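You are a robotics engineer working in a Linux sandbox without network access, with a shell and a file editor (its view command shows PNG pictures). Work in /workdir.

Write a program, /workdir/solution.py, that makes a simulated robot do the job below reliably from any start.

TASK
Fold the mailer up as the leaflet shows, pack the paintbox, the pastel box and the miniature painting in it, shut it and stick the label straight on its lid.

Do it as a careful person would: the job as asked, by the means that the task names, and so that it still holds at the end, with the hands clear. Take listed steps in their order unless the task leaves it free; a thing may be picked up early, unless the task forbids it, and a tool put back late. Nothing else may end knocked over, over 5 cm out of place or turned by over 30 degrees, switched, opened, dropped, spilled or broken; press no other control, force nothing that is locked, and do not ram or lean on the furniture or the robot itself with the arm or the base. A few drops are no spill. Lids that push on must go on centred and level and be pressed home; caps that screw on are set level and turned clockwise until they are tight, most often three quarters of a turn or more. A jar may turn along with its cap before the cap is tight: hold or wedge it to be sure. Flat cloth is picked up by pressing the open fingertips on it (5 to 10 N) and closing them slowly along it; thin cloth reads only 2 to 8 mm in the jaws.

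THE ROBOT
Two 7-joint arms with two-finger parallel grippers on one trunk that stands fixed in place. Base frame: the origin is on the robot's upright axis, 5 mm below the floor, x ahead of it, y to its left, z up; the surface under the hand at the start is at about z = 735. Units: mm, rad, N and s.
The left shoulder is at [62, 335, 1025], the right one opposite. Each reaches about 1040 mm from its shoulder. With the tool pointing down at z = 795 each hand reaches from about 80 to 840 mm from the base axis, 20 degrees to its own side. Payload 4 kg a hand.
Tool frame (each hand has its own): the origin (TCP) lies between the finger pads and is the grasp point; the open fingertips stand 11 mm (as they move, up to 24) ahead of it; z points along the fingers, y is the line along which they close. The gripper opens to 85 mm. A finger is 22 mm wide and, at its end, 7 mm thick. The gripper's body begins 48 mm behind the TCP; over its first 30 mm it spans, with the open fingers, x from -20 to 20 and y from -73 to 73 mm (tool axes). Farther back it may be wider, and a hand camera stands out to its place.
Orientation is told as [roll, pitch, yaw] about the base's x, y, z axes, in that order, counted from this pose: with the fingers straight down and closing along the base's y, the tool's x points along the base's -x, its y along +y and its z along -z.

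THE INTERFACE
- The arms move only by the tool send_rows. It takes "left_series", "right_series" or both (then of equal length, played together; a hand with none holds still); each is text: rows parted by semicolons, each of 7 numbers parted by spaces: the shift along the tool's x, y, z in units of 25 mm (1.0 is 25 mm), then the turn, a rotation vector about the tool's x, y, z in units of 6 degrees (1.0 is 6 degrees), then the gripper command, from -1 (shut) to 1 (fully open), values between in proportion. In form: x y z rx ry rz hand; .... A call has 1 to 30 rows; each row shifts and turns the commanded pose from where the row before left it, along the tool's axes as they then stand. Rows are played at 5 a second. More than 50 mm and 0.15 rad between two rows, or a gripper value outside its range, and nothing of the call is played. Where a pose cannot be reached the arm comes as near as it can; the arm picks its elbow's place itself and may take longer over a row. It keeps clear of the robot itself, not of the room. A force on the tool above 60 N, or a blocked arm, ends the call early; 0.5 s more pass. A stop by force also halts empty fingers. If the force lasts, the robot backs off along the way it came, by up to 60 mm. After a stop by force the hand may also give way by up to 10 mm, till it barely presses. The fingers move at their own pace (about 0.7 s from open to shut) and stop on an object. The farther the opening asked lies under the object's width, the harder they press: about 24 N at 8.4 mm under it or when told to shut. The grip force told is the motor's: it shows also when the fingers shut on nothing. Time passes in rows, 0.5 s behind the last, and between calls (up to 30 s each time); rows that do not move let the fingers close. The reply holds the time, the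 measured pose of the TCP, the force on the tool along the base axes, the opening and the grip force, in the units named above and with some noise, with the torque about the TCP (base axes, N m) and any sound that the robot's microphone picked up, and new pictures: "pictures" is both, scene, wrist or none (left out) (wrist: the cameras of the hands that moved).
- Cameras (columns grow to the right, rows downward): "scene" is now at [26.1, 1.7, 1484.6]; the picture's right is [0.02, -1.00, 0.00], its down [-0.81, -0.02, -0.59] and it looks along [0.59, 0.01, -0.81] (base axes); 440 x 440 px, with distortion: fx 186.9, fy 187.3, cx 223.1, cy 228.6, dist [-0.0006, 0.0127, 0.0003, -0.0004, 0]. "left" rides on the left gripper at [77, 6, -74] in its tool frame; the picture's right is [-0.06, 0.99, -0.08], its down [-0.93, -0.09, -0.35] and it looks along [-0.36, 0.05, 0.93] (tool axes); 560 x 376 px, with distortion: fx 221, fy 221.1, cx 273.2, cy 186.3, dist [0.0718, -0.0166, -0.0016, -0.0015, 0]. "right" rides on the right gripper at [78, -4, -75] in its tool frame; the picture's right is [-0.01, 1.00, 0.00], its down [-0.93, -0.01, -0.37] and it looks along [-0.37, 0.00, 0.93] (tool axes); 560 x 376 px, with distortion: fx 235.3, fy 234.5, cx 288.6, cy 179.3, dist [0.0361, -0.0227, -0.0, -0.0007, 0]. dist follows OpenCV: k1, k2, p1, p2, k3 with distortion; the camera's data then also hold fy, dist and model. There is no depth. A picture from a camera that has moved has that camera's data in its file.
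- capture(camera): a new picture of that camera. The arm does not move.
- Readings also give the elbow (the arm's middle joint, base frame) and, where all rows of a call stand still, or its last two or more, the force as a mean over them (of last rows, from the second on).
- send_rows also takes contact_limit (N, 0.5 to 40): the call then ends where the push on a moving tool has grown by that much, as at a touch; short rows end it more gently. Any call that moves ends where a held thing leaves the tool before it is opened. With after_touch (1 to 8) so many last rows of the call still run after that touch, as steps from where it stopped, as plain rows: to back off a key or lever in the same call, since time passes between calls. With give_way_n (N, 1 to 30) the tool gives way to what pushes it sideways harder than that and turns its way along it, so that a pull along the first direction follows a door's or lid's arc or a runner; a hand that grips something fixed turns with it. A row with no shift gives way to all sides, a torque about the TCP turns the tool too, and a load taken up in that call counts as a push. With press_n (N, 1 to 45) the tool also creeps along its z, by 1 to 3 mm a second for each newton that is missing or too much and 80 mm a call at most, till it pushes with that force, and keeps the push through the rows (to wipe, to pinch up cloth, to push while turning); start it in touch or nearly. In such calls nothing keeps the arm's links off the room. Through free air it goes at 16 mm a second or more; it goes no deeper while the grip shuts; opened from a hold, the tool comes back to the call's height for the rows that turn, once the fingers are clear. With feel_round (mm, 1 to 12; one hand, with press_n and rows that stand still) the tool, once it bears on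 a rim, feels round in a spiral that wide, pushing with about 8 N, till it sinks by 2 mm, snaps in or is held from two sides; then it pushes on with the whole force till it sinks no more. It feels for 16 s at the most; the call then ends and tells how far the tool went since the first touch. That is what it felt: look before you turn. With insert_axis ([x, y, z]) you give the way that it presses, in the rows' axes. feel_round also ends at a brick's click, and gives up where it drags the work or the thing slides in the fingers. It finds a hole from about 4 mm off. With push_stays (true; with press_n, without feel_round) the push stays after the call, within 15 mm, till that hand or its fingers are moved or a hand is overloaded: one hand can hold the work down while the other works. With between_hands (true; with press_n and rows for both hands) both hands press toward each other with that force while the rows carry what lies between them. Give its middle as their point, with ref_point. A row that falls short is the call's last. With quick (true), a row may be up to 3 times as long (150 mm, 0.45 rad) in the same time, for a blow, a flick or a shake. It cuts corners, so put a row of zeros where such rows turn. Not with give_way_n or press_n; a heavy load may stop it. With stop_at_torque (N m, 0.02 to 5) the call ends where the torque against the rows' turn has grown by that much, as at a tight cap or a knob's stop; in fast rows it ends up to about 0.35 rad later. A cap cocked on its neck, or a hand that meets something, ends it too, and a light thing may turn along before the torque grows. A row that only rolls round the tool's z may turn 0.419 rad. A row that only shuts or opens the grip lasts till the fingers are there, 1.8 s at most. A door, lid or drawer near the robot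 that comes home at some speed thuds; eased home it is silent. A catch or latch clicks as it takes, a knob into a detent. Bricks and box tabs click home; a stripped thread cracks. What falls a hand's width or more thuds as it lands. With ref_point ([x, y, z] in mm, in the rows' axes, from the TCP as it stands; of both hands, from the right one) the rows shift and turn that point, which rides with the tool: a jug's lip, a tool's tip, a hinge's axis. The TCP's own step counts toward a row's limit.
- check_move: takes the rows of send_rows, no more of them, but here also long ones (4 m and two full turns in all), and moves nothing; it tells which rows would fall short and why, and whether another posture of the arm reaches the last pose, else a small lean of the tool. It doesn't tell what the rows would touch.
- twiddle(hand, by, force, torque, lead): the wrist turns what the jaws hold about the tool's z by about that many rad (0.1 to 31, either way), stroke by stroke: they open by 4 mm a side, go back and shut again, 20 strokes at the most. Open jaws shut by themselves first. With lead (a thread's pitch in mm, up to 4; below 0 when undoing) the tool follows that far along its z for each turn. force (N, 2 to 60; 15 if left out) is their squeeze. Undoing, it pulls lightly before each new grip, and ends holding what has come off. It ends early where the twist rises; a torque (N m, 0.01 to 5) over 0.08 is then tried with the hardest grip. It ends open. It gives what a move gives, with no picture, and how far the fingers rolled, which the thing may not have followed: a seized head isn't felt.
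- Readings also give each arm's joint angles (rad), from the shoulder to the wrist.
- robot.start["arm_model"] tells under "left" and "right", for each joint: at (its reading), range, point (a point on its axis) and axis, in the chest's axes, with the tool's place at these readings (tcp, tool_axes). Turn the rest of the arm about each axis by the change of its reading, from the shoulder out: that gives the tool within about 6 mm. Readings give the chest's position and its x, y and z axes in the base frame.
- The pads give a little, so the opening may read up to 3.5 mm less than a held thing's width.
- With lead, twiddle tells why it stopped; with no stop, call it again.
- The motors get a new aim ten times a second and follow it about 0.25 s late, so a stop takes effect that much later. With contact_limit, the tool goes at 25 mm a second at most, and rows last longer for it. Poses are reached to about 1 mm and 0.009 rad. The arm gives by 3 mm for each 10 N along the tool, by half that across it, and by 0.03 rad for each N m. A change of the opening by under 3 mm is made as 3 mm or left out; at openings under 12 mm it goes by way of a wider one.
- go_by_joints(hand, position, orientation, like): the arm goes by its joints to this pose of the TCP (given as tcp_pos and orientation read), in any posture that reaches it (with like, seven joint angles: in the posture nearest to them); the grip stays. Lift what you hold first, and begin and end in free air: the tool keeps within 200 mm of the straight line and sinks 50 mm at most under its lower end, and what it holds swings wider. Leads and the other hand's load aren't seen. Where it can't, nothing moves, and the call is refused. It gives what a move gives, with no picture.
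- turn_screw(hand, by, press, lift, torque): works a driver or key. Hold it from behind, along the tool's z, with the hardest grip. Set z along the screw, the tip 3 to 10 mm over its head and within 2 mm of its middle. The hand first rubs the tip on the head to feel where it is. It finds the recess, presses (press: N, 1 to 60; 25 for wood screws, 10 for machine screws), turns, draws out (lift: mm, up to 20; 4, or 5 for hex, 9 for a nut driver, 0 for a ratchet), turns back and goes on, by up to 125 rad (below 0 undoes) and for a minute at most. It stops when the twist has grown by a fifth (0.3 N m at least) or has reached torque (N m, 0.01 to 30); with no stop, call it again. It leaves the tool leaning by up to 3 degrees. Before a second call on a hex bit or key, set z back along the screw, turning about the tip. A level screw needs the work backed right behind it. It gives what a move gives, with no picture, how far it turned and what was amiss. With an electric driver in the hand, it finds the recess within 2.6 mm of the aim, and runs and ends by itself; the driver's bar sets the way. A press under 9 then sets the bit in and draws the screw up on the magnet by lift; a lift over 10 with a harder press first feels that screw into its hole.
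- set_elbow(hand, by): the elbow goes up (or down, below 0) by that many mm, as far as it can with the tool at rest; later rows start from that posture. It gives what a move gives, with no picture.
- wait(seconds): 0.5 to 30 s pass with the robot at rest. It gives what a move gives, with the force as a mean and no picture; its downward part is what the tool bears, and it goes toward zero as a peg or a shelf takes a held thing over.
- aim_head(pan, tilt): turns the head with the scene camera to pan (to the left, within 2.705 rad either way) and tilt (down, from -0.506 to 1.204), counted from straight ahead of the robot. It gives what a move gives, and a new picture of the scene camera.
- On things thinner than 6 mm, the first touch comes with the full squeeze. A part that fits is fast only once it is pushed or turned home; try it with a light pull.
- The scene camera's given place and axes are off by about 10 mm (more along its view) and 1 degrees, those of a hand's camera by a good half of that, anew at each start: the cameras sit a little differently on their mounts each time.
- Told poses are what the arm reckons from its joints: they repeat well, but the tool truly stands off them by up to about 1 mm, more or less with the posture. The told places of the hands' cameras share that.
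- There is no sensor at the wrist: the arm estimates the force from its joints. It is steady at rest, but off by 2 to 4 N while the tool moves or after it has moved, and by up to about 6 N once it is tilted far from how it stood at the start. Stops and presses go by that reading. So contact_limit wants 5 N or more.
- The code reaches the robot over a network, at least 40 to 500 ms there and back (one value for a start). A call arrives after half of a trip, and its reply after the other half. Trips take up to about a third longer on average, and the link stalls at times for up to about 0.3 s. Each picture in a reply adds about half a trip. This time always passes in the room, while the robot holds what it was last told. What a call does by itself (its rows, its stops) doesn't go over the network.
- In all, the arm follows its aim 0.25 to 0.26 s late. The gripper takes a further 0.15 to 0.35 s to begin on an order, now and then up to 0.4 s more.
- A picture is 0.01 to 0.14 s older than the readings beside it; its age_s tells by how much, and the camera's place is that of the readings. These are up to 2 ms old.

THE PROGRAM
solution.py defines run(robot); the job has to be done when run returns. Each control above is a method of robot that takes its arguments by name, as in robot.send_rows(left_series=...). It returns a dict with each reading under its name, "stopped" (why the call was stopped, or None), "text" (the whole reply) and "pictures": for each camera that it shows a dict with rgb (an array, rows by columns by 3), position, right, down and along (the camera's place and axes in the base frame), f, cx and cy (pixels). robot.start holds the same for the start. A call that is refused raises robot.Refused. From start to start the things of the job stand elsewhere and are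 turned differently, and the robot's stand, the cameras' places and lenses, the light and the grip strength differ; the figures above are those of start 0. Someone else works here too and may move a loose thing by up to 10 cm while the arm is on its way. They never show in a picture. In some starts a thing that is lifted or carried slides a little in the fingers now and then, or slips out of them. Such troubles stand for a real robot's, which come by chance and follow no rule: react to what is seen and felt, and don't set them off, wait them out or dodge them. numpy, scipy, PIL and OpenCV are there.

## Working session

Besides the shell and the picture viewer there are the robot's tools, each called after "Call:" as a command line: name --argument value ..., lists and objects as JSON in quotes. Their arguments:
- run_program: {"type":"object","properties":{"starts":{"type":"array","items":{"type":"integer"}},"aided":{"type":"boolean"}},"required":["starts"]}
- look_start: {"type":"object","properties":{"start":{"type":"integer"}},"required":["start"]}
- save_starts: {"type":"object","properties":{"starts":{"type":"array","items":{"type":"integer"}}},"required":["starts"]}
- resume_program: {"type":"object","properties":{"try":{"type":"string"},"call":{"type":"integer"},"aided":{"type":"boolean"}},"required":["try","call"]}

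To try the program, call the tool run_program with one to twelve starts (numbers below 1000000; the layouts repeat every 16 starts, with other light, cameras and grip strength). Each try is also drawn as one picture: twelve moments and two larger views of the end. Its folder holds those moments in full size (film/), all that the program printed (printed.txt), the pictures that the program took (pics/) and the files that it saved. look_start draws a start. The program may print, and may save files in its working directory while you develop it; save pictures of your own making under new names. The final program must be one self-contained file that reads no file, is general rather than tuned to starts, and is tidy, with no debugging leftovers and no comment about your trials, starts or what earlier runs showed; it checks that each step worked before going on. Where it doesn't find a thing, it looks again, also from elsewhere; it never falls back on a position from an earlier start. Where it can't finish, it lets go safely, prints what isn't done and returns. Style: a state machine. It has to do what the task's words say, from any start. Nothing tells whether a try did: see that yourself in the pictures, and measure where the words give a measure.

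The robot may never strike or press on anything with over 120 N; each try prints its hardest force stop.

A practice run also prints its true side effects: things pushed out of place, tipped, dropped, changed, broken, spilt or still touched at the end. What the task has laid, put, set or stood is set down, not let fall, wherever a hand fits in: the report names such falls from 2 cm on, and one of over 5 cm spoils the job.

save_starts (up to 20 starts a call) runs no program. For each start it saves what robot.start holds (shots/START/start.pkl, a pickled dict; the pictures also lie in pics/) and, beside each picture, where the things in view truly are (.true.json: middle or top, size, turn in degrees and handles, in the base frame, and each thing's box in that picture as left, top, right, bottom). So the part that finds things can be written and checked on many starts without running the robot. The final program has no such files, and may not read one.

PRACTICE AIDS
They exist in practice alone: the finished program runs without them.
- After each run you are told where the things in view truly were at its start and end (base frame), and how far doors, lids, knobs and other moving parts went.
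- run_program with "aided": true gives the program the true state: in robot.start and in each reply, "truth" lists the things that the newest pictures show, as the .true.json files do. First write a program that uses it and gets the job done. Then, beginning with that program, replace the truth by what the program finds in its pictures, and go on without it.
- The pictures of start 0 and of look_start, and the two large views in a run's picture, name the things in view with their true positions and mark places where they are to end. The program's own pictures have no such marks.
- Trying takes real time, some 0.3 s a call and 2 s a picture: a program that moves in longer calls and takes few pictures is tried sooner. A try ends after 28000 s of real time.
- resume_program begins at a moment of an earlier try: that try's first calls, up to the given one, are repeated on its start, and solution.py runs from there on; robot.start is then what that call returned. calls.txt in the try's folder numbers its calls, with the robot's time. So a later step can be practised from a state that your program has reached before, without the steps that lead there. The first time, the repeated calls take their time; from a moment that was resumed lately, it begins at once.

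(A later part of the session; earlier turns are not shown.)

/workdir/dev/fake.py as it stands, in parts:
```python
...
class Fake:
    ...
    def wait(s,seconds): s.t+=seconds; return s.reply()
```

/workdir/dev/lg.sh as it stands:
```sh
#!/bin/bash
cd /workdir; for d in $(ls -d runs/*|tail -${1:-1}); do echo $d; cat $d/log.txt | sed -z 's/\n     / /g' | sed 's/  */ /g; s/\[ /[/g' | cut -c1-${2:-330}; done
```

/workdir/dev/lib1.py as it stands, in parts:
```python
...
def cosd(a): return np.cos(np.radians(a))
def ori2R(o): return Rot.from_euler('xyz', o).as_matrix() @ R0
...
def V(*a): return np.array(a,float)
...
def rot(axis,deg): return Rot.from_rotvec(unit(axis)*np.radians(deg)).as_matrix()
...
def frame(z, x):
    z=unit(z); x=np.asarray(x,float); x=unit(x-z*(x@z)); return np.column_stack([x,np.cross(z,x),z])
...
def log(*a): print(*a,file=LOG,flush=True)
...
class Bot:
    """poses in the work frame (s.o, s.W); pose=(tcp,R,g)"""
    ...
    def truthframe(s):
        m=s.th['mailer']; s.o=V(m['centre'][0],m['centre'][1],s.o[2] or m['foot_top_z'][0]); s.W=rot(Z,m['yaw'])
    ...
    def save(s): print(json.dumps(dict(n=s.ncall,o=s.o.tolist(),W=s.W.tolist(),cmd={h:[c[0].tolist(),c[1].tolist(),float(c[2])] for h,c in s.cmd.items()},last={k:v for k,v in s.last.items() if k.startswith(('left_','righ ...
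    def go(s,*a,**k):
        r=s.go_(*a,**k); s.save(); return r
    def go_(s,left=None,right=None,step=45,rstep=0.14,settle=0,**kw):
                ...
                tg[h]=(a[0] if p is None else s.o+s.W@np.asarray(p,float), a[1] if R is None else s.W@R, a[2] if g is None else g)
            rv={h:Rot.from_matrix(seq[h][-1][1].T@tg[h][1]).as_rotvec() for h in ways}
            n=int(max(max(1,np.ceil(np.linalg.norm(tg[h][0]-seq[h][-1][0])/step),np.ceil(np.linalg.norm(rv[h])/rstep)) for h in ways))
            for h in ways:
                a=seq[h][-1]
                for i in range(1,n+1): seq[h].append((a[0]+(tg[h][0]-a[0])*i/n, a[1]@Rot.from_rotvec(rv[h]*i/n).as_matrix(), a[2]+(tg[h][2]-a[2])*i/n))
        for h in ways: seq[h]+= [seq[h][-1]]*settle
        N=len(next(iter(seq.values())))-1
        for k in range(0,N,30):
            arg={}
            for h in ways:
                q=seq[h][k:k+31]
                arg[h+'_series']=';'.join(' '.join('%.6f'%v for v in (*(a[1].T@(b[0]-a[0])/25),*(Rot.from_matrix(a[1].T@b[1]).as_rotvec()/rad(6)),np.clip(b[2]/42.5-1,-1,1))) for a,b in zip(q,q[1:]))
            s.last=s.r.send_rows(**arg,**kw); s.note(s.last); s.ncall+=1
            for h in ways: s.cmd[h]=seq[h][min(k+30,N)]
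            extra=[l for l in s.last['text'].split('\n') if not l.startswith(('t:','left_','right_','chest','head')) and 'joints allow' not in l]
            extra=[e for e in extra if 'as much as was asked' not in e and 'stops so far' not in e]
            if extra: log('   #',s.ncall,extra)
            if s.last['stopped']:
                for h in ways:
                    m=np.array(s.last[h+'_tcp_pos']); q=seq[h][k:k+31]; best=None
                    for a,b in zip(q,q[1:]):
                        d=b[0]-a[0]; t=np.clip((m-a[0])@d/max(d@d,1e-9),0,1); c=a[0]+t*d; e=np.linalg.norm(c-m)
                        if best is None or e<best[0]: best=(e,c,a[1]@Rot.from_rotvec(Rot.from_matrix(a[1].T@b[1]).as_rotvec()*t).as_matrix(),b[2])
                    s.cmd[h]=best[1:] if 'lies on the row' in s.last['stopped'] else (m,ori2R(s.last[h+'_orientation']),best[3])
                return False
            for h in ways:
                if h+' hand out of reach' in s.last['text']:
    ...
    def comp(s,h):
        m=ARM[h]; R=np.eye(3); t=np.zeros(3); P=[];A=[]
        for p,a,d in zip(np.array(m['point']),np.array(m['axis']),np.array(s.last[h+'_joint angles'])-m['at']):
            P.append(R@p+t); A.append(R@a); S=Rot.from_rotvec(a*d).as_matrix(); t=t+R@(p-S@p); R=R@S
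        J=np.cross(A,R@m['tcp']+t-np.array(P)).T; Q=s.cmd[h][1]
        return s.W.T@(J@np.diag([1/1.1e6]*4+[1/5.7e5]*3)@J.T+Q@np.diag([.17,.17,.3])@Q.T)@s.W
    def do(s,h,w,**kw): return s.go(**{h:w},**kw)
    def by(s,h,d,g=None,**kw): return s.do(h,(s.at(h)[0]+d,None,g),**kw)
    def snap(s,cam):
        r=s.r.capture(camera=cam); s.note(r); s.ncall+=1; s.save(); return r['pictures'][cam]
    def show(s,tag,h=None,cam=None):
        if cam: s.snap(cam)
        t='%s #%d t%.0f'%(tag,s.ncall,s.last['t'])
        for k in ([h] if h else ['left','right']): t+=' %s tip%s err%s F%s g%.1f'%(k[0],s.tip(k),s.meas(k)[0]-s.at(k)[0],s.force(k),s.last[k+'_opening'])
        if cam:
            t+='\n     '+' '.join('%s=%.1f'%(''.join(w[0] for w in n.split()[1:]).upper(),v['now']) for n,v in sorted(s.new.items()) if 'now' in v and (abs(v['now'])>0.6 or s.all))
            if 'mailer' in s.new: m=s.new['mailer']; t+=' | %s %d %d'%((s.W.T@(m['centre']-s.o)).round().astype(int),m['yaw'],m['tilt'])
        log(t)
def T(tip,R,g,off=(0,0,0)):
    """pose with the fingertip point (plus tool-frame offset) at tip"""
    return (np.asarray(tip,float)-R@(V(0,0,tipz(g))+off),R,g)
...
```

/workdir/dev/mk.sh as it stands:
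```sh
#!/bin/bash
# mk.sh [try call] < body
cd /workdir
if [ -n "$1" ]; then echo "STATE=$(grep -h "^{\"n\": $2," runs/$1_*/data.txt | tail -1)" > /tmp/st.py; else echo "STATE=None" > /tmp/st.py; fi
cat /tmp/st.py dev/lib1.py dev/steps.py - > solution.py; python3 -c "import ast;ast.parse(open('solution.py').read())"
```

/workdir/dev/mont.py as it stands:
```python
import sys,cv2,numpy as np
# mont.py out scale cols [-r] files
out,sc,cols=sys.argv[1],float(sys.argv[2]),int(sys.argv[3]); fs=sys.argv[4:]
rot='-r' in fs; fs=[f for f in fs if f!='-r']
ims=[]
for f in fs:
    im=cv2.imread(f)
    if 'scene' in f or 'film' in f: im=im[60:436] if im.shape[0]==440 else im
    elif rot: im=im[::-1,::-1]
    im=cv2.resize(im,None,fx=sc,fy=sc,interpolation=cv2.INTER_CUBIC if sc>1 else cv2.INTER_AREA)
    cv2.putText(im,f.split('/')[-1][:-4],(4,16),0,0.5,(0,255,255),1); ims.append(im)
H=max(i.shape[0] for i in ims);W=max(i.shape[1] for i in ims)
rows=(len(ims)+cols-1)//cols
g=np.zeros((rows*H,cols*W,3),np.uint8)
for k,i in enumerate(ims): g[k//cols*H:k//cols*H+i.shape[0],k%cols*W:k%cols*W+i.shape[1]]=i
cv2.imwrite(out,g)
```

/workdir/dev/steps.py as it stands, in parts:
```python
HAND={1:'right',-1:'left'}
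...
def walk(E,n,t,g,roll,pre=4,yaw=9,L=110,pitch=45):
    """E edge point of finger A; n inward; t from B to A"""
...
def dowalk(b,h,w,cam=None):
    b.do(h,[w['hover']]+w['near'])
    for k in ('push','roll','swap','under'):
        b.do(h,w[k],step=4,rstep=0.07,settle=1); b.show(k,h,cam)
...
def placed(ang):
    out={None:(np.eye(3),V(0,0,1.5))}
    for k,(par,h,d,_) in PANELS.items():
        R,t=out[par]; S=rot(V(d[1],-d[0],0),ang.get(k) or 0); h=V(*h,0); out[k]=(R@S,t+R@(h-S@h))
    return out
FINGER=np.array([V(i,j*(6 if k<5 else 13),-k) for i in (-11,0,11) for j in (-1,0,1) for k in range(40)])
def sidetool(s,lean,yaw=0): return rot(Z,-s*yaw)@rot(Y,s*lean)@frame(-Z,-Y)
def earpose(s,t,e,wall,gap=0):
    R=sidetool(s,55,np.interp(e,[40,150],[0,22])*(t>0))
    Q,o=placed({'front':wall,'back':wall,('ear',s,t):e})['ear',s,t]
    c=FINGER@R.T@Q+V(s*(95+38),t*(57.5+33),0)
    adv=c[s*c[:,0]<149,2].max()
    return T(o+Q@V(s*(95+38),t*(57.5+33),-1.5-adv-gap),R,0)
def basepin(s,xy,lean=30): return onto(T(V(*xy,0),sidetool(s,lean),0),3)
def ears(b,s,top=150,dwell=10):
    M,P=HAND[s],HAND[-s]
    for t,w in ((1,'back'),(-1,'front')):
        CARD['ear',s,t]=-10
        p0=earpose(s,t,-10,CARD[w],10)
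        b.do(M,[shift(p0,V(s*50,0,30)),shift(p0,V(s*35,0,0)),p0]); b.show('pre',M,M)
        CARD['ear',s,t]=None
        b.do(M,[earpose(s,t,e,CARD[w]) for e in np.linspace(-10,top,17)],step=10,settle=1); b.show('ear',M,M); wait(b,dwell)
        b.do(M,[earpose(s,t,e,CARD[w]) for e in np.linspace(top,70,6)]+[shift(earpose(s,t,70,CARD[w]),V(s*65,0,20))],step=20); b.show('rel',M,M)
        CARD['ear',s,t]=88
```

View /workdir/pics/b.png

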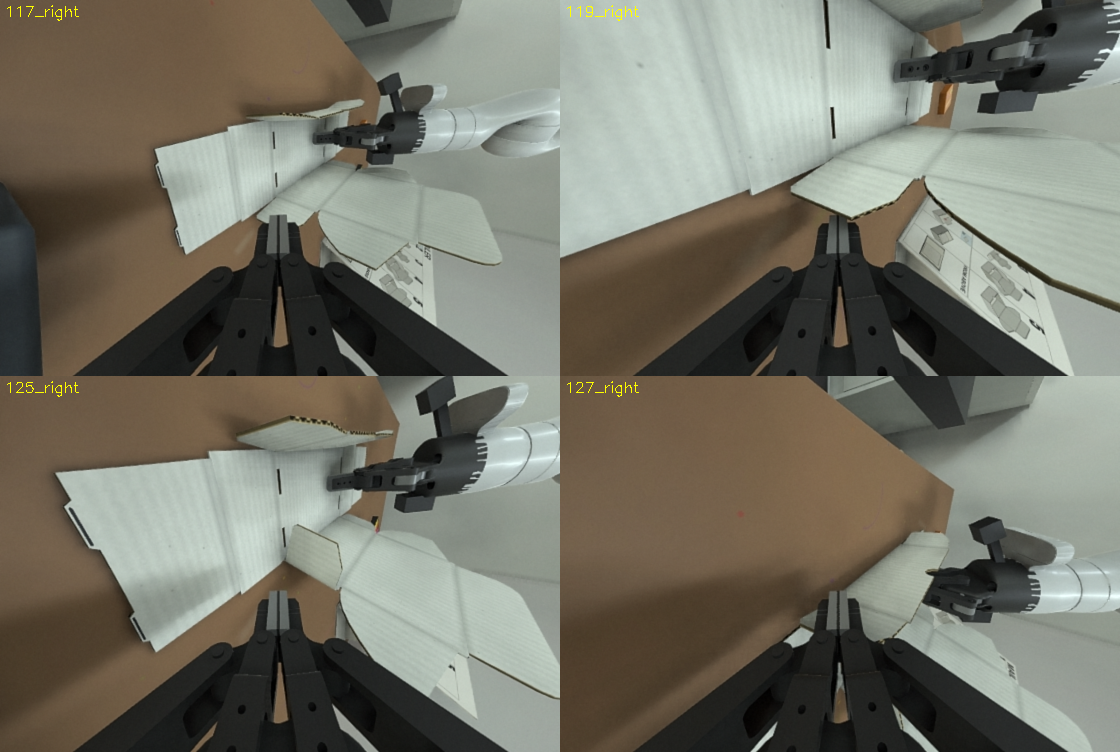

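```bash
cd /workdir; python3 - <<'E'
s=open('/workdir/dev/steps.py').read()
a=s.index('def earpose'); b=s.index('def basepin')
s=s[:a]+'''def earpose(s,t,e,wall,gap=0):
    if t>0: R=rot(X,-np.interp(e,[10,60,150],[22,0,-18]))@sidetool(s,np.interp(e,[10,50,100,150],[45,52,52,42]))
    else: R=rot(X,np.interp(e,[10,70],[15,0]))@sidetool(s,25)
    Q,o=placed({'front':wall,'back':wall,('ear',s,t):e})['ear',s,t]
    c0=V(s*(95+np.interp(e,[30,80,110,150],[45,38,38,44])),t*(57.5+12),0); c=FINGER@R.T@Q+c0
    adv=c[s*c[:,0]<149,2].max(); p=o+Q@(c0-Z*(1.5+adv+gap)); p[2]=6.5-(FINGER@R[2]).min()
    return T(p,R,0)
'''+s[b:]
s=s.replace('''        b.do(M,[earpose(s,t,e,CARD[w]) for e in np.linspace(-10,top,17)],step=10,settle=1); b.show('ear',M,M); wait(b,dwell)''','''        for e0,e1 in ((-10,10),(10,30),(30,60),(60,100),(100,top)): b.do(M,[earpose(s,t,e,CARD[w]) for e in np.linspace(e0,e1,5)],step=10,settle=1); b.show('ear%d'%e1,M,M)
        wait(b,dwell)''')
open('/workdir/dev/steps.py','w').write(s)
E
dev/mk.sh 031 88 <<'E'
def run(robot):
    b=Bot(robot); s=1; M,P=HAND[s],HAND[-s]
    CARD.update(front=87,back=85,lid=1)
    b.snap(M); b.truthframe()
    ears(b,s,156)
E
python3 dev/dry.py | grep -v "'l'"
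```

```text
 t 50.80000000000004
left min [-0.15  1.02 -0.79  1.98  0.98  0.17  1.85] max [-0.15  1.02 -0.79  1.98  0.98  0.17  1.85]
right min [-0.98  0.94 -1.49  1.09  0.6  -0.07  1.21] max [-0.39  1.66 -0.8   2.44  2.09  1.41  2.79]
hand-hand (67, 115) body-table (15, 98)
near (90, 'r', ('ear', 1, 1)) (7.7, [11.0, -13.0, 19.0])
near (92, 'r', ('outer', 1)) (7.9, [-2.0, -13.0, 19.0])
near (94, 'r', ('outer', 1)) (3.5, [-11.0, -13.0, 19.0])
near (96, 'r', ('outer', 1)) (3.5, [11.0, -13.0, 19.0])
near (98, 'r', ('outer', 1)) (3.5, [11.0, -13.0, 19.0])
near (100, 'r', ('outer', 1)) (3.5, [11.0, -13.0, 19.0])
near (100, 'r', ('ear', 1, -1)) (0.0, [75.0, -20.0, -85.0])
near (100, 'r', ('wing', 1)) (4.2, [-56.0, -5.0, -83.0])
near (103, 'r', ('ear', 1, -1)) (0.0, [75.0, -20.0, -85.0])
near (103, 'r', ('wing', 1)) (4.2, [-56.0, -5.0, -83.0])
near (103, 'r', ('outer', 1)) (3.5, [11.0, -13.0, 19.0])
near (107, 'r', ('outer', 1)) (7.0, [-2.0, -6.0, 24.0])
near (109, 'r', ('outer', 1)) (3.5, [11.0, -6.0, 24.0])
near (111, 'r', ('outer', 1)) (3.5, [11.0, -6.0, 24.0])
near (113, 'r', ('outer', 1)) (3.5, [11.0, -6.0, 24.0])
near (115, 'r', ('outer', 1)) (3.5, [11.0, -6.0, 24.0])
near (118, 'r', ('outer', 1)) (3.5, [11.0, -6.0, 24.0])
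```

```bash
cd /workdir && python3 - <<'E'
s=open('/workdir/dev/steps.py').read()
s=s.replace("R=rot(X,-np.interp(e,[10,60,150],[22,0,-18]))@sidetool(s,np.interp(e,[10,50,100,150],[45,52,52,42]))","R=rot(X,-np.interp(e,[10,60],[22,0]))@sidetool(s,np.interp(e,[10,50,100,150],[45,52,50,38]),np.interp(e,[60,150],[0,28]))")
open('/workdir/dev/steps.py','w').write(s)
E
dev/mk.sh 031 88 <<'E'
def run(robot):
    b=Bot(robot); s=1; M,P=HAND[s],HAND[-s]
    CARD.update(front=87,back=85,lid=1)
    b.snap(M); b.truthframe()
    ears(b,s,156)
E
python3 dev/dry.py | grep -v "'l'\|outer"
```

```text
 t 50.80000000000004
left min [-0.15  1.02 -0.79  1.98  0.98  0.17  1.85] max [-0.15  1.02 -0.79  1.98  0.98  0.17  1.85]
right min [-0.99  0.93 -1.49  1.09  0.6  -0.23  1.26] max [-0.19  1.67 -0.53  2.44  2.05  1.41  2.78]
hand-hand (67, 115) body-table (17, 90)
near (90, 'r', ('ear', 1, 1)) (7.7, [11.0, -13.0, 19.0])
near (100, 'r', ('wing', 1)) (3.9, [-56.0, 38.0, -83.0])
near (103, 'r', ('wing', 1)) (3.9, [-56.0, 38.0, -83.0])
```

Call:
resume_program --try "031_start15" --call 88 --aided true

```text
start 15: the program ran to its end; ended at 233 s after 31 calls; force stops 0; side effects: art box is still touched; picture: runs/032_start15/film.png
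truly, at the start (base frame, mm): mailer middle [397.0, -26.0, 728.0], turned -89.0 degrees; paintbox middle [585.0, 221.0, 734.0], turned -107.0 degrees; mailer inside top [401.0, -26.0, 729.0], turned -89.0 degrees; pastel box middle [474.0, 366.0, 734.0], turned -70.0 degrees; miniature painting middle [643.0, 422.0, 735.0], turned 37.0 degrees; label middle [447.0, -392.0, 801.0], turned -101.0 degrees; mailer left inner wall middle [394.0, 183.0, 728.0], turned to 0.0 degrees (shut 90.0, open 0.0); leaflet middle [837.0, 313.0, 859.0], turned -89.0 degrees; mailer left lid wing middle [579.0, 90.0, 728.0], turned to 0.0 degrees (shut 90.0, open 0.0); mailer left back ear middle [486.0, 96.0, 728.0], turned to 0.0 degrees (shut 90.0, open 0.0); mailer left wall top middle [394.0, 146.0, 728.0], turned to 0.0 degrees (shut 90.0, open 0.0); mailer back wall middle [490.0, -25.0, 728.0], turned to -0.0 degrees (shut 90.0, open 0.0); mailer right back ear middle [490.0, -145.0, 728.0], turned to 0.0 degrees (shut 90.0, open 0.0); mailer right outer wall middle [399.0, -160.0, 728.0], turned to -0.0 degrees (shut 90.0, open 0.0); mailer left outer wall middle [395.0, 107.0, 728.0], turned to -0.0 degrees (shut 90.0, open 0.0); mailer lid middle [581.0, -23.0, 728.0], turned to -0.0 degrees (shut 90.0, open 0.0)
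truly, at the end (base frame, mm): mailer middle [470.0, -18.0, 728.0], turned -86.0 degrees; paintbox middle [585.0, 221.0, 734.0], turned -107.0 degrees; mailer inside top [474.0, -18.0, 729.0], turned -86.0 degrees; pastel box middle [474.0, 366.0, 734.0], turned -70.0 degrees; miniature painting middle [643.0, 422.0, 735.0], turned 37.0 degrees; label middle [447.0, -392.0, 801.0], turned -101.0 degrees; mailer right inner wall middle [487.0, -227.0, 728.0], turned to -0.0 degrees (shut 90.0, open 0.0); mailer right wall top middle [484.0, -189.0, 728.0], turned to 0.0 degrees (shut 90.0, open 0.0); mailer front wall middle [409.0, -23.0, 762.0], turned to 82.9 degrees (shut 90.0, open 0.0); mailer right outer wall middle [481.0, -151.0, 728.0], turned to 0.0 degrees (shut 90.0, open 0.0); mailer back wall middle [534.0, -13.0, 762.0], turned to 80.1 degrees (shut 90.0, open 0.0); mailer left outer wall middle [460.0, 115.0, 728.0], turned to 0.0 degrees (shut 90.0, open 0.0); mailer left front ear middle [395.0, 97.0, 761.0], turned to -10.4 degrees (shut 90.0, open 0.0); mailer right front ear middle [442.0, -115.0, 764.0], turned to 90.5 degrees (shut 90.0, open 0.0); mailer left back ear middle [528.0, 107.0, 760.0], turned to -8.4 degrees (shut 90.0, open 0.0); mailer right back ear middle [516.0, -110.0, 765.0], turned to 88.9 degrees (shut 90.0, open 0.0)
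truly, parts that move: mailer left inner wall turns from 90 (shut) to 0 (open) degrees: 0 at the start, 0 to 0.3 on the way, 0.3 at the end; mailer left lid wing turns from 90 (shut) to 0 (open) degrees: 0 at the start, 0 to 0 on the way, 0 at the end; mailer left back ear turns from 90 (shut) to 0 (open) degrees: 0 at the start, -8.4 to 0 on the way, -8.4 at the end; mailer left wall top turns from 90 (shut) to 0 (open) degrees: 0 at the start, -0.2 to 0 on the way, 0 at the end; mailer back wall turns from 90 (shut) to 0 (open) degrees: -0 at the start, -0 to 90.2 on the way, 80.1 at the end; mailer right back ear turns from 90 (shut) to 0 (open) degrees: 0 at the start, -8.4 to 149.6 on the way, 88.9 at the end; mailer right outer wall turns from 90 (shut) to 0 (open) degrees: -0 at the start, -0 to -0 on the way, 0 at the end; mailer left outer wall turns from 90 (shut) to 0 (open) degrees: -0 at the start, -0 to -0 on the way, 0 at the end
```

```bash
cd /workdir && dev/lg.sh
```

```text
runs/032_start15
pre #91 t176 r tip[136.1 89.1 14.9] err[0.9 -0.5 -1. ] F[-0.6 0.1 -0.9] g0.0 BW=84.8 FW=87.0 LBE=-8.4 LFE=-10.4 RBE=-8.4 | [0 0 2] -86 0
ear10 #93 t178 r tip[142. 62.8 15.5] err[0.6 -0.1 -0.4] F[-0.3 1.7 -0.6] g0.0 BW=84.8 FW=87.0 LBE=-8.4 LFE=-10.4 RBE=10.4 | [0 0 2] -86 0
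ear30 #95 t180 r tip[141. 46.4 14.3] err[0.9 -0.4 -1. ] F[0.3 2.7 -1.5] g0.0 BW=87.2 FW=86.9 LBE=-8.4 LFE=-10.4 RBE=28.7 RFE=-10.4 | [0 -1 2] -86 0
ear60 #97 t182 r tip[126.2 28.4 13.2] err[1.1 -0.4 -0.3] F[1.9 1.6 -1.1] g0.0 BW=89.9 FW=86.9 LBE=-8.4 LFE=-10.4 RBE=56.0 RFE=-10.4 | [0 -1 2] -86 0
ear100 #99 t185 r tip[95.9 19.3 12.4] err[1.4 -0.7 -0.9] F[1.1 0. -0.9] g0.0 BW=87.6 FW=86.9 LBE=-8.4 LFE=-10.4 RBE=96.2 RFE=-10.4 | [0 -1 2] -86 0
ear156 #101 t188 r tip[61.6 27.8 10.6] err[1.6 -1.1 0. ] F[1. -0.2 -0.3] g0.0 BW=81.3 FW=86.9 LBE=-8.4 LFE=-10.4 L=1.2 RBE=149.5 RFE=-10.4 | [0 -1 2] -86 0
rel #104 t202 r tip[184.5 25.2 33.3] err[1.5 0.1 -0.2] F[-0.9 0.3 0.6] g0.0 BW=80.1 FW=86.9 LBE=-8.4 LFE=-10.4 RBE=88.9 RFE=-10.4 | [0 -1 2] -86 0
pre #106 t205 r tip[137.2 -88.6 10.6] err[2. 0.6 -1.2] F[0.8 -0.1 -0.4] g0.0 BW=80.1 FW=86.9 LBE=-8.4 LFE=-10.4 L=1.2 RFE=-10.4 | [0 -1 2] -86 0
ear10 #108 t208 r tip[143.2 -62.4 11.2] err[1.7 0.4 -0.6] F[0.5 -1.9 -1.3] g0.0 BW=80.1 FW=86.9 LBE=-8.4 LFE=-10.4 RBE=88.9 RFE=8.7 | [0 -1 2] -86 0
ear30 #110 t211 r tip[143.3 -48.1 9.8] err[2.1 0.2 -1.1] F[-0.4 -1. -1. ] g0.0 BW=80.1 FW=87.4 LBE=-8.4 LFE=-10.4 RBE=88.9 RFE=25.6 | [0 -1 2] -86 0
ear60 #112 t213 r tip[130.6 -30.5 8.7] err[1.9 0.1 -0.8] F[0.4 -1.1 -0.4] g0.0 BW=80.1 FW=88.6 LBE=-8.4 LFE=-10.4 RBE=88.9 RFE=52.1 | [0 -1 2] -86 0
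ear100 #114 t215 r tip[102.7 -18.2 8.5] err[1.6 0.3 -0.5] F[2.3 -0.1 -0.9] g0.0 BW=80.1 FW=89.4 LBE=-8.4 LFE=-10.4 RBE=88.9 RFE=95.2 | [0 -1 2] -86 0
ear156 #116 t218 r tip[63.2 -26.2 8.5] err[2.3 0.3 -0.5] F[0.9 2.6 -0.4] g0.0 BW=80.1 FW=83.6 LBE=-8.4 LFE=-10.4 RBE=88.9 RFE=151.6 | [0 -1 2] -86 0
rel #119 t232 r tip[188.5 -26.4 28.2] err[1.4 -0.3 -0.9] F[-1.1 -0.4 -0.5] g0.0 BW=80.1 FW=82.9 LBE=-8.4 LFE=-10.4 RBE=88.9 RFE=90.5 | [0 -1 2] -86 0
```

```bash
cd /workdir; cat >> dev/steps.py <<'E'
def pads(g,sides=(-1,1)): return np.array([V(i,j*(g/2+w*(6 if k<5 else 13)),-k) for i in (-11,11) for j in sides for w in (0,1) for k in range(40)])
def flappose(s,a):
    R=rot(Y,s*45)@frame(-Z,rot(Z,s*np.interp(a,[45,85],[0,90]))@(-s*X)); g=np.interp(a,[8,25],[14,0])
    Q,o=placed({('outer',s):a})['outer',s]; c0=V(s*np.interp(a,[8,25,60,90],[240,232,228,215]),np.interp(a,[20,80],[0,-10]),0)
    c=pads(g)@R.T@Q+c0; adv=c[s*c[:,0]<243.5,2].max()
    return T(o+Q@(c0-Z*(1.5+adv)),R,g)
def rollpose(s,f,rho=36,gap=0.5,lam=None):
    lam=min(45,90-f/2) if lam is None else lam; R=sidetool(s,lam); up=-np.sign(R[0,1])*s
    Q,o=placed({('outer',s):90,('top',s):min(f,90),('inner',s):max(f-90,0)})['inner',s]
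    adv=(pads(0,[up])@R.T@Q)[:,2].max(); p=o+Q@V(s*(175+rho),-10,-1.5-adv)
    g=(99.5+gap-s*p[0])/cosd(lam)
    if f<90: g=max(g,np.interp(f,[0,60],[30,60]))
    return T(p,R,g,V(0,up*g/2,0))
def side(b,s):
    M,P=HAND[s],HAND[-s]
    w=walk(V(s*243.5,8,0),-s*X,Y,14,30,yaw=14,pre=3.5,L=145)
    b.do(M,[T(V(s*250,0,80),sidetool(s,20,-45),0),w['hover']])
    CARD['outer',s]=None
    dowalk(b,M,w,M)
    for a0,a1 in ((8,25),(25,50),(50,90)): b.do(M,[flappose(s,a) for a in np.linspace(a0,a1,7)],step=12,settle=1); b.show('flap%d'%a1,M,M)
    for a0,a1 in ((0,45),(45,90),(90,120),(120,150),(150,170),(170,180)): b.do(M,[rollpose(s,a) for a in np.linspace(a0,a1,7)],step=8,settle=2); b.show('roll%d'%a1,M,M)
E
dev/mk.sh 032 119 <<'E'
def run(robot):
    b=Bot(robot); s=1; M,P=HAND[s],HAND[-s]
    CARD.update({'front':83,'back':82,('ear',1,1):90,('ear',1,-1):90})
    b.snap(M); b.truthframe()
    side(b,s)
E
python3 dev/dry.py | grep -v "'l'"
```

```text
 t 43.80000000000004
left min [-0.15  1.02 -0.79  1.98  0.98  0.17  1.85] max [-0.15  1.02 -0.79  1.98  0.98  0.17  1.85]
right min [-1.04  1.09 -1.89  1.55  0.94  0.84 -0.68] max [-0.21  1.84 -1.13  2.43  2.25  1.63  3.05]
hand-hand (62, 147) body-table (17, 121)
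near (139, 'r', ('ear', 1, -1)) (3.5, [-2.0, -32.0, 18.0])
near (139, 'r', ('ear', 1, 1)) (6.9, [-11.0, -31.0, 18.0])
near (141, 'r', ('ear', 1, -1)) (3.5, [-2.0, -24.0, 21.0])
near (141, 'r', ('ear', 1, 1)) (6.9, [-11.0, -32.0, 18.0])
near (143, 'r', ('ear', 1, -1)) (3.5, [-2.0, -19.0, 23.0])
near (143, 'r', ('ear', 1, 1)) (6.9, [-11.0, -24.0, 21.0])
near (145, 'r', ('ear', 1, -1)) (3.5, [-2.0, -8.0, 24.0])
near (145, 'r', ('ear', 1, 1)) (6.9, [-11.0, -15.0, 24.0])
near (147, 'r', ('ear', 1, -1)) (3.5, [2.0, -5.0, -3.0])
near (147, 'r', ('ear', 1, 1)) (7.8, [-11.0, -8.0, 24.0])
```

Call:
resume_program --try "032_start15" --call 119 --aided true

```text
start 15: the program ran to its end; ended at 282 s after 29 calls; force stops 0; side effects: art box is still touched; art box right side is still touched; art box right inner is still touched; picture: runs/033_start15/film.png
truly, at the start (base frame, mm): mailer middle [397.0, -26.0, 728.0], turned -89.0 degrees; paintbox middle [585.0, 221.0, 734.0], turned -107.0 degrees; mailer inside top [401.0, -26.0, 729.0], turned -89.0 degrees; pastel box middle [474.0, 366.0, 734.0], turned -70.0 degrees; miniature painting middle [643.0, 422.0, 735.0], turned 37.0 degrees; label middle [447.0, -392.0, 801.0], turned -101.0 degrees; mailer left inner wall middle [394.0, 183.0, 728.0], turned to 0.0 degrees (shut 90.0, open 0.0); leaflet middle [837.0, 313.0, 859.0], turned -89.0 degrees; mailer left lid wing middle [579.0, 90.0, 728.0], turned to 0.0 degrees (shut 90.0, open 0.0); mailer left back ear middle [486.0, 96.0, 728.0], turned to 0.0 degrees (shut 90.0, open 0.0); mailer left wall top middle [394.0, 146.0, 728.0], turned to 0.0 degrees (shut 90.0, open 0.0); mailer back wall middle [490.0, -25.0, 728.0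], turned to -0.0 degrees (shut 90.0, open 0.0); mailer right back ear middle [490.0, -145.0, 728.0], turned to 0.0 degrees (shut 90.0, open 0.0); mailer right outer wall middle [399.0, -160.0, 728.0], turned to -0.0 degrees (shut 90.0, open 0.0); mailer left outer wall middle [395.0, 107.0, 728.0], turned to -0.0 degrees (shut 90.0, open 0.0); mailer lid middle [581.0, -23.0, 728.0], turned to -0.0 degrees (shut 90.0, open 0.0)
truly, at the end (base frame, mm): mailer middle [470.0, -19.0, 728.0], turned -86.0 degrees; paintbox middle [585.0, 221.0, 734.0], turned -107.0 degrees; mailer inside top [474.0, -19.0, 729.0], turned -86.0 degrees; pastel box middle [474.0, 366.0, 734.0], turned -70.0 degrees; miniature painting middle [643.0, 422.0, 735.0], turned 37.0 degrees; label middle [447.0, -392.0, 801.0], turned -101.0 degrees; mailer right wall top middle [477.0, -114.0, 799.0], turned to 67.7 degrees (shut 90.0, open 0.0); mailer right inner wall middle [477.0, -110.0, 766.0], turned to 111.8 degrees (shut 90.0, open 0.0); mailer right outer wall middle [477.0, -117.0, 763.0], turned to 90.0 degrees (shut 90.0, open 0.0); mailer right front ear middle [441.0, -116.0, 764.0], turned to 89.6 degrees (shut 90.0, open 0.0); mailer right back ear middle [514.0, -111.0, 765.0], turned to 90.1 degrees (shut 90.0, open 0.0); mailer front wall middle [408.0, -23.0, 762.0], turned to 82.8 degrees (shut 90.0, open 0.0); mailer back wall middle [532.0, -14.0, 763.0], turned to 81.8 degrees (shut 90.0, open 0.0); mailer left outer wall middle [460.0, 114.0, 728.0], turned to 0.0 degrees (shut 90.0, open 0.0); mailer left front ear middle [395.0, 96.0, 760.0], turned to -10.3 degrees (shut 90.0, open 0.0); mailer left back ear middle [527.0, 106.0, 760.0], turned to -8.4 degrees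 (shut 90.0, open 0.0)
truly, parts that move: mailer left inner wall turns from 90 (shut) to 0 (open) degrees: 0 at the start, 0 to 0 on the way, 0 at the end; mailer left lid wing turns from 90 (shut) to 0 (open) degrees: 0 at the start, 0 to 0 on the way, 0 at the end; mailer left back ear turns from 90 (shut) to 0 (open) degrees: 0 at the start, -8.4 to 0 on the way, -8.4 at the end; mailer left wall top turns from 90 (shut) to 0 (open) degrees: 0 at the start, 0 to 0 on the way, 0 at the end; mailer back wall turns from 90 (shut) to 0 (open) degrees: -0 at the start, -0 to 90.2 on the way, 81.8 at the end; mailer right back ear turns from 90 (shut) to 0 (open) degrees: 0 at the start, -8.4 to 149.6 on the way, 90.1 at the end; mailer right outer wall turns from 90 (shut) to 0 (open) degrees: -0 at the start, -0 to 91.3 on the way, 90 at the end; mailer left outer wall turns from 90 (shut) to 0 (open) degrees: -0 at the start, -0 to 0.1 on the way, 0 at the end
```

```bash
cd /workdir && dev/lg.sh | sed 's/LBE=-8.4//; s/LFE=-10.4//'
```

```text
runs/033_start15
push #124 t241 r tip[256.8 1.8 0.9] err[3.5 0.6 0.5] F[3.2 2.3 1.4] g12.5 BW=80.1 FW=82.9  L=1.2 RFE=90.5 | [0 0 2] -86 0
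roll #126 t244 r tip[255.1 3.8 6.7] err[3. 0.3 -0.4] F[3.5 2.5 -0.5] g12.5 BW=80.1 FW=82.9  L=1.2 RFE=90.5 RIW=2.1 ROW=2.8 RWT=2.4 | [0 0 2] -86 0
swap #128 t247 r tip[259.4 -2.9 6.8] err[5.5 -0.4 -0.3] F[6.5 1.4 1.2] g12.5 BW=80.1 FW=82.9 LFE=-10.3 L=1.2 RFE=90.5 RIW=5.1 RWT=4.8 | [0 0 2] -86 0
under #130 t253 r tip[233.8 -2.8 24. ] err[-2.7 1.6 17.3] F[-9.7 -5.7 37.9] g12.9 BW=80.0 FW=82.9 LFE=-10.3 L=1.1 RFE=90.5 RIW=5.8 ROW=11.8 RWT=6.4 | [0 0 2] -86 0
flap25 #132 t256 r tip[228.2 -0.4 41.5] err[1.4 0.4 -0.9] F[1.1 0. -1.7] g0.0 BW=80.0 FW=82.9  LFE=-10.3 RFE=90.5 RIW=8.0 ROW=15.7 RWT=8.8 | [0 0 2] -86 0
 # 133 ['stopped in row 9 (right hand): the held thing left the tool; the commanded pose is now the measured one']
flap50 #134 t259 r tip[195.2 -4.8 92. ] err[0. 0. 0.] F[0.9 0.2 -0.6] g0.0 BW=80.0 FW=82.9  LFE=-10.3 RIW=7.0 ROW=41.6 RWT=7.6 | [-1 0 2] -86 0
flap90 #136 t263 r tip[104.5 -10.2 117.8] err[-0.8 -0.2 -0.6] F[1.7 -0.1 0.2] g0.0 BW=80.0 FW=82.9  LFE=-10.3 RFE=90.4 RIW=5.8 ROW=84.0 RWT=6.4 | [-1 0 2] -86 0
roll45 #138 t266 r tip[86.9 -9.8 84.7] err[-0.5 0.2 0.2] F[1.3 -0.3 2.8] g53.2 BW=79.9 FW=82.8 LFE=-10.3 RBE=96.4 RFE=99.5 RIW=13.5 ROW=91.3 RWT=30.1 | [-1 0 2] -86 0
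roll90 #140 t269 r tip[77.2 -10.1 50.7] err[-0.3 -0.1 0.2] F[0.4 -0.2 3.3] g63.8 BW=80.3 FW=82.8  LFE=-10.3 RBE=95.5 RFE=95.8 RIW=23.1 ROW=91.0 RWT=67.3 | [-1 0 2] -86 0
roll120 #142 t272 r tip[79. -10. 43.7] err[-0.6 0. 0.6] F[-0. 0.6 1.6] g48.3 BW=80.8 FW=82.8  LFE=-10.3 RBE=94.7 RFE=90.2 RIW=43.9 ROW=89.9 RWT=75.2 | [-1 0 2] -86 0
roll150 #144 t275 r tip[85.4 -9.9 37.8] err[-0.5 -0. 0.4] F[-1.4 0.5 0.4] g30.0 BW=81.0 FW=82.8  LFE=-10.3 RBE=89.2 RFE=89.9 RIW=73.6 ROW=88.5 RWT=73.9 | [0 0 2] -86 0
roll170 #146 t278 r tip[91.2 -10.1 35.4] err[-0.5 -0.1 -0.1] F[0.8 -0.6 -1. ] g16.0 BW=81.5 FW=82.8  LFE=-10.3 RBE=89.3 RFE=89.5 RIW=96.9 ROW=89.1 RWT=67.9 | [-1 0 2] -86 0
 # 147 ['stopped in row 9 (right hand): the held thing left the tool; the commanded pose is now the measured one']
roll180 #148 t282 r tip[95.2 -9.6 35.2] err[0. 0. 0.] F[-2.6 -0.2 -0.2] g12.2 BW=81.8 FW=82.8  LFE=-10.3 RBE=89.7 RFE=89.5 RIW=108.5 ROW=89.8 RWT=67.2 | [1 0 2] -86 0
```

```bash
cd /workdir; python3 dev/mont.py pics/b.png 1 2 $(ls runs/033_start15/pics/*.png | tail -7 | sed -n '1p;2p;4p;7p')
```

```text
(no output)
```

View /workdir/pics/b.png

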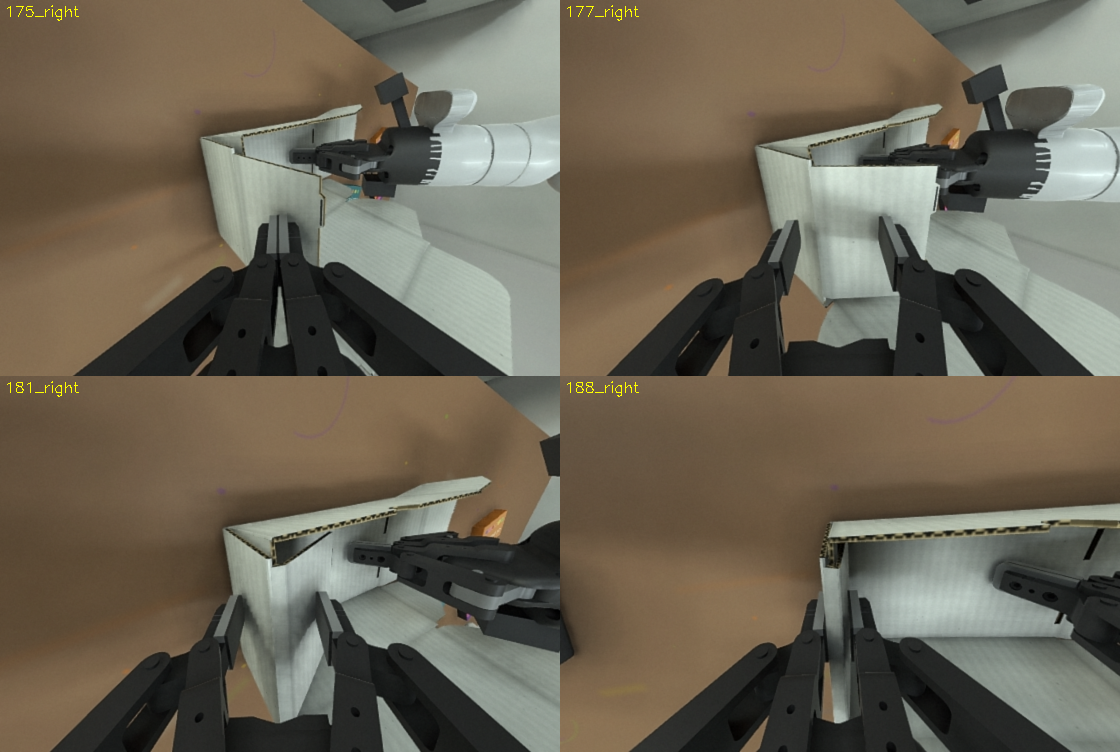

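```bash
cd /workdir && dev/mk.sh 033 148 <<'E'
def run(robot):
    b=Bot(robot); s=1; M,P=HAND[s],HAND[-s]
    b.show('now',M,M)
    b.do(M,(None,None,4),settle=3); b.show('pinch',M,M)
    for i in range(4):
        b.by(M,b.comp(M)@V(0,0,-6),step=1,settle=2); b.show('down',M,M)
    b.by(M,b.comp(M)@V(0,0,18),step=3,settle=1); b.show('up',M,M)
    b.do(M,(None,None,18),settle=3); b.show('open',M,M)
    b.do(M,(None,None,40),settle=3); b.show('open',M,M)
E
python3 dev/dry.py | grep -v "'l'"
```

```text
 t 14.599999999999993
left min [-0.16  1.02 -0.79  1.98  0.98  0.17  1.85] max [-0.16  1.02 -0.79  1.98  0.98  0.17  1.85]
right min [-0.21  1.39 -1.55  1.77  1.4   1.5   1.65] max [-0.21  1.41 -1.53  1.78  1.42  1.51  1.66]
hand-hand (57, 164) body-table (17, 150)
```

Call:
resume_program --try "033_start15" --call 148 --aided true

```text
start 15: the program ran to its end; ended at 301 s after 17 calls; force stops 0; side effects: art box is still touched; art box right inner is still touched; picture: runs/034_start15/film.png
truly, at the start (base frame, mm): mailer middle [397.0, -26.0, 728.0], turned -89.0 degrees; paintbox middle [585.0, 221.0, 734.0], turned -107.0 degrees; mailer inside top [401.0, -26.0, 729.0], turned -89.0 degrees; pastel box middle [474.0, 366.0, 734.0], turned -70.0 degrees; miniature painting middle [643.0, 422.0, 735.0], turned 37.0 degrees; label middle [447.0, -392.0, 801.0], turned -101.0 degrees; mailer left inner wall middle [394.0, 183.0, 728.0], turned to 0.0 degrees (shut 90.0, open 0.0); leaflet middle [837.0, 313.0, 859.0], turned -89.0 degrees; mailer left lid wing middle [579.0, 90.0, 728.0], turned to 0.0 degrees (shut 90.0, open 0.0); mailer left back ear middle [486.0, 96.0, 728.0], turned to 0.0 degrees (shut 90.0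, open 0.0); mailer left wall top middle [394.0, 146.0, 728.0], turned to 0.0 degrees (shut 90.0, open 0.0); mailer back wall middle [490.0, -25.0, 728.0], turned to -0.0 degrees (shut 90.0, open 0.0); mailer right back ear middle [490.0, -145.0, 728.0], turned to 0.0 degrees (shut 90.0, open 0.0); mailer right outer wall middle [399.0, -160.0, 728.0], turned to -0.0 degrees (shut 90.0, open 0.0); mailer left outer wall middle [395.0, 107.0, 728.0], turned to -0.0 degrees (shut 90.0, open 0.0); mailer lid middle [581.0, -23.0, 728.0], turned to -0.0 degrees (shut 90.0, open 0.0)
truly, at the end (base frame, mm): mailer middle [470.0, -19.0, 728.0], turned -86.0 degrees; paintbox middle [585.0, 221.0, 734.0], turned -107.0 degrees; mailer inside top [474.0, -19.0, 729.0], turned -86.0 degrees; pastel box middle [474.0, 366.0, 734.0], turned -70.0 degrees; miniature painting middle [643.0, 422.0, 735.0], turned 37.0 degrees; label middle [447.0, -392.0, 801.0], turned -101.0 degrees; mailer right wall top middle [477.0, -116.0, 800.0], turned to 60.4 degrees (shut 90.0, open 0.0); mailer right inner wall middle [476.0, -98.0, 770.0], turned to 94.6 degrees (shut 90.0, open 0.0); mailer right outer wall middle [478.0, -118.0, 763.0], turned to 88.6 degrees (shut 90.0, open 0.0); mailer right front ear middle [441.0, -117.0, 764.0], turned to 89.4 degrees (shut 90.0, open 0.0); mailer right back ear middle [514.0, -112.0, 764.0], turned to 89.2 degrees (shut 90.0, open 0.0); mailer front wall middle [409.0, -24.0, 762.0], turned to 82.8 degrees (shut 90.0, open 0.0); mailer back wall middle [532.0, -15.0, 763.0], turned to 82.2 degrees (shut 90.0, open 0.0); mailer left outer wall middle [461.0, 114.0, 728.0], turned to -0.0 degrees (shut 90.0, open 0.0); mailer left front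 ear middle [395.0, 96.0, 760.0], turned to -10.3 degrees (shut 90.0, open 0.0); mailer left back ear middle [527.0, 105.0, 761.0], turned to -8.4 degrees (shut 90.0, open 0.0)
truly, parts that move: mailer left inner wall turns from 90 (shut) to 0 (open) degrees: 0 at the start, 0 to 0 on the way, 0 at the end; mailer left lid wing turns from 90 (shut) to 0 (open) degrees: 0 at the start, 0 to 0 on the way, 0 at the end; mailer left back ear turns from 90 (shut) to 0 (open) degrees: 0 at the start, -8.4 to 0 on the way, -8.4 at the end; mailer left wall top turns from 90 (shut) to 0 (open) degrees: 0 at the start, 0 to 0 on the way, 0 at the end; mailer back wall turns from 90 (shut) to 0 (open) degrees: -0 at the start, -0 to 82.3 on the way, 82.2 at the end; mailer right back ear turns from 90 (shut) to 0 (open) degrees: 0 at the start, 0 to 96.4 on the way, 89.2 at the end; mailer right outer wall turns from 90 (shut) to 0 (open) degrees: -0 at the start, -0 to 91.3 on the way, 88.6 at the end; mailer left outer wall turns from 90 (shut) to 0 (open) degrees: -0 at the start, -0 to 0.1 on the way, -0 at the end
```

```bash
cd /workdir && dev/lg.sh | sed 's/LBE=-8.4//; s/LFE=-10.[34]//'
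```

```text
runs/034_start15
now #149 t282 r tip[95.2 -9.6 35.2] err[0. 0. 0.] F[-2.6 -0.2 -0.2] g12.2 BW=81.8 FW=82.8   RBE=89.9 RFE=89.6 RIW=112.2 ROW=90.1 RWT=67.8 | [1 0 2] -86 0
pinch #151 t285 r tip[95.4 -9.5 35.7] err[0.2 0.1 0.5] F[-1.2 0.5 -0.8] g9.1 BW=82.1 FW=82.8   RBE=89.7 RFE=89.7 RIW=114.1 ROW=90.1 RWT=65.8 | [0 0 2] -86 0
down #153 t287 r tip[95.5 -9.5 35.7] err[-0.1 0.7 3.5] F[-0.6 1.5 5. ] g9.1 BW=82.1 FW=82.8   RBE=89.7 RFE=89.7 RIW=114.1 ROW=90.1 RWT=65.7 | [0 0 2] -86 0
down #155 t289 r tip[95.5 -9.6 35.7] err[-0.5 1.2 6.5] F[-1.2 0.6 10.7] g9.1 BW=82.1 FW=82.8   RBE=89.7 RFE=89.7 RIW=114.1 ROW=90.1 RWT=65.7 | [0 0 2] -86 0
down #157 t292 r tip[95.5 -9.5 35.4] err[-0.9 1.7 9.2] F[-0.5 -0.2 14.3] g9.1 BW=82.1 FW=82.8   RBE=89.7 RFE=89.7 RIW=113.5 ROW=90.1 RWT=66.4 | [0 0 2] -86 0
down #159 t294 r tip[95.6 -9.6 33. ] err[-1. 2.2 9.8] F[-2.1 2.1 15.2] g9.1 BW=82.2 FW=82.8   RBE=89.6 RFE=89.6 RIW=112.5 ROW=90.0 RWT=67.5 | [0 0 2] -86 0
up #161 t296 r tip[95.6 -9.7 32.9] err[0. 0.4 0.7] F[-1.6 0.5 -0.5] g9.1 BW=82.2 FW=82.8   RBE=89.6 RFE=89.6 RIW=112.2 ROW=90.0 RWT=67.8 | [0 0 2] -86 0
open #163 t298 r tip[95.4 -9.7 33.2] err[-0.2 0.4 0.9] F[-2.8 0.8 -0. ] g18.6 BW=82.3 FW=82.8   RBE=89.4 RFE=89.4 RIW=105.1 ROW=89.4 RWT=65.3 | [1 0 2] -86 0
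open #165 t301 r tip[95.3 -9.7 35.2] err[-0.3 0.4 1.2] F[-2.5 0.9 0. ] g39.9 BW=82.2 FW=82.8   RBE=89.2 RFE=89.4 RIW=94.6 ROW=88.6 RWT=60.4 | [1 0 2] -86 0
```

```bash
cd /workdir && python3 - <<'E'
s=open('/workdir/dev/lib1.py').read()
s=s.replace("        r=s.go_(*a,**k); s.save(); return r","""        r=s.go_(*a,**k); s.save(); return r""")
s=s.replace("""        for k in range(0,N,30):
            arg={}""","""        k=-30
        while k+30<N:
            k+=30; arg={}""")
s=s.replace("""            if s.last['stopped']:
                for h in ways:""","""            if s.last['stopped'] and 'held thing left' in s.last['stopped']:
                k+=int(s.last['stopped'].split('row ')[1].split()[0].strip(':'))-1
                for h in ways: seq[h][k]=s.cmd[h]=(np.array(s.last[h+'_tcp_pos']),ori2R(s.last[h+'_orientation']),seq[h][k][2])
                k-=30
            elif s.last['stopped']:
                for h in ways:""")
open('/workdir/dev/lib1.py','w').write(s)
E
dev/mk.sh 033 148 <<'E'
def run(robot):
    b=Bot(robot); s=1; M,P=HAND[s],HAND[-s]
    CARD.update({'front':83,'back':82,('ear',1,1):90,('ear',1,-1):90,('outer',1):None})
    b.show('now',M,M); log(robot.start['stopped'])
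    R=rot(X,20)@sidetool(s,0)
    b.do(M,T(V(95,25,35),R,12),step=8,settle=2); b.show('tilt',M,M)
    for z in (20,14,10,6,2):
        b.do(M,T(V(95,25,z),R,12),step=2,settle=2); b.show('down',M,M)
    b.do(M,T(V(95,25,12),R,12),step=2,settle=2); b.show('up',M,M)
    b.do(M,(None,None,4),settle=3); b.show('pinch',M,M)
    b.do(M,(None,None,30),settle=3); b.show('open',M,M)
E
python3 dev/dry.py | grep -v "'l'\|ear"
```

```text
 t 16.79999999999999
left min [-0.16  1.02 -0.79  1.98  0.98  0.17  1.85] max [-0.16  1.02 -0.79  1.98  0.98  0.17  1.85]
right min [-0.21  1.33 -1.53  1.83  1.47  1.41  1.33] max [-0.19  1.39 -1.4   2.03  1.83  1.48  1.6 ]
hand-hand (52, 166) body-table (17, 150)
```

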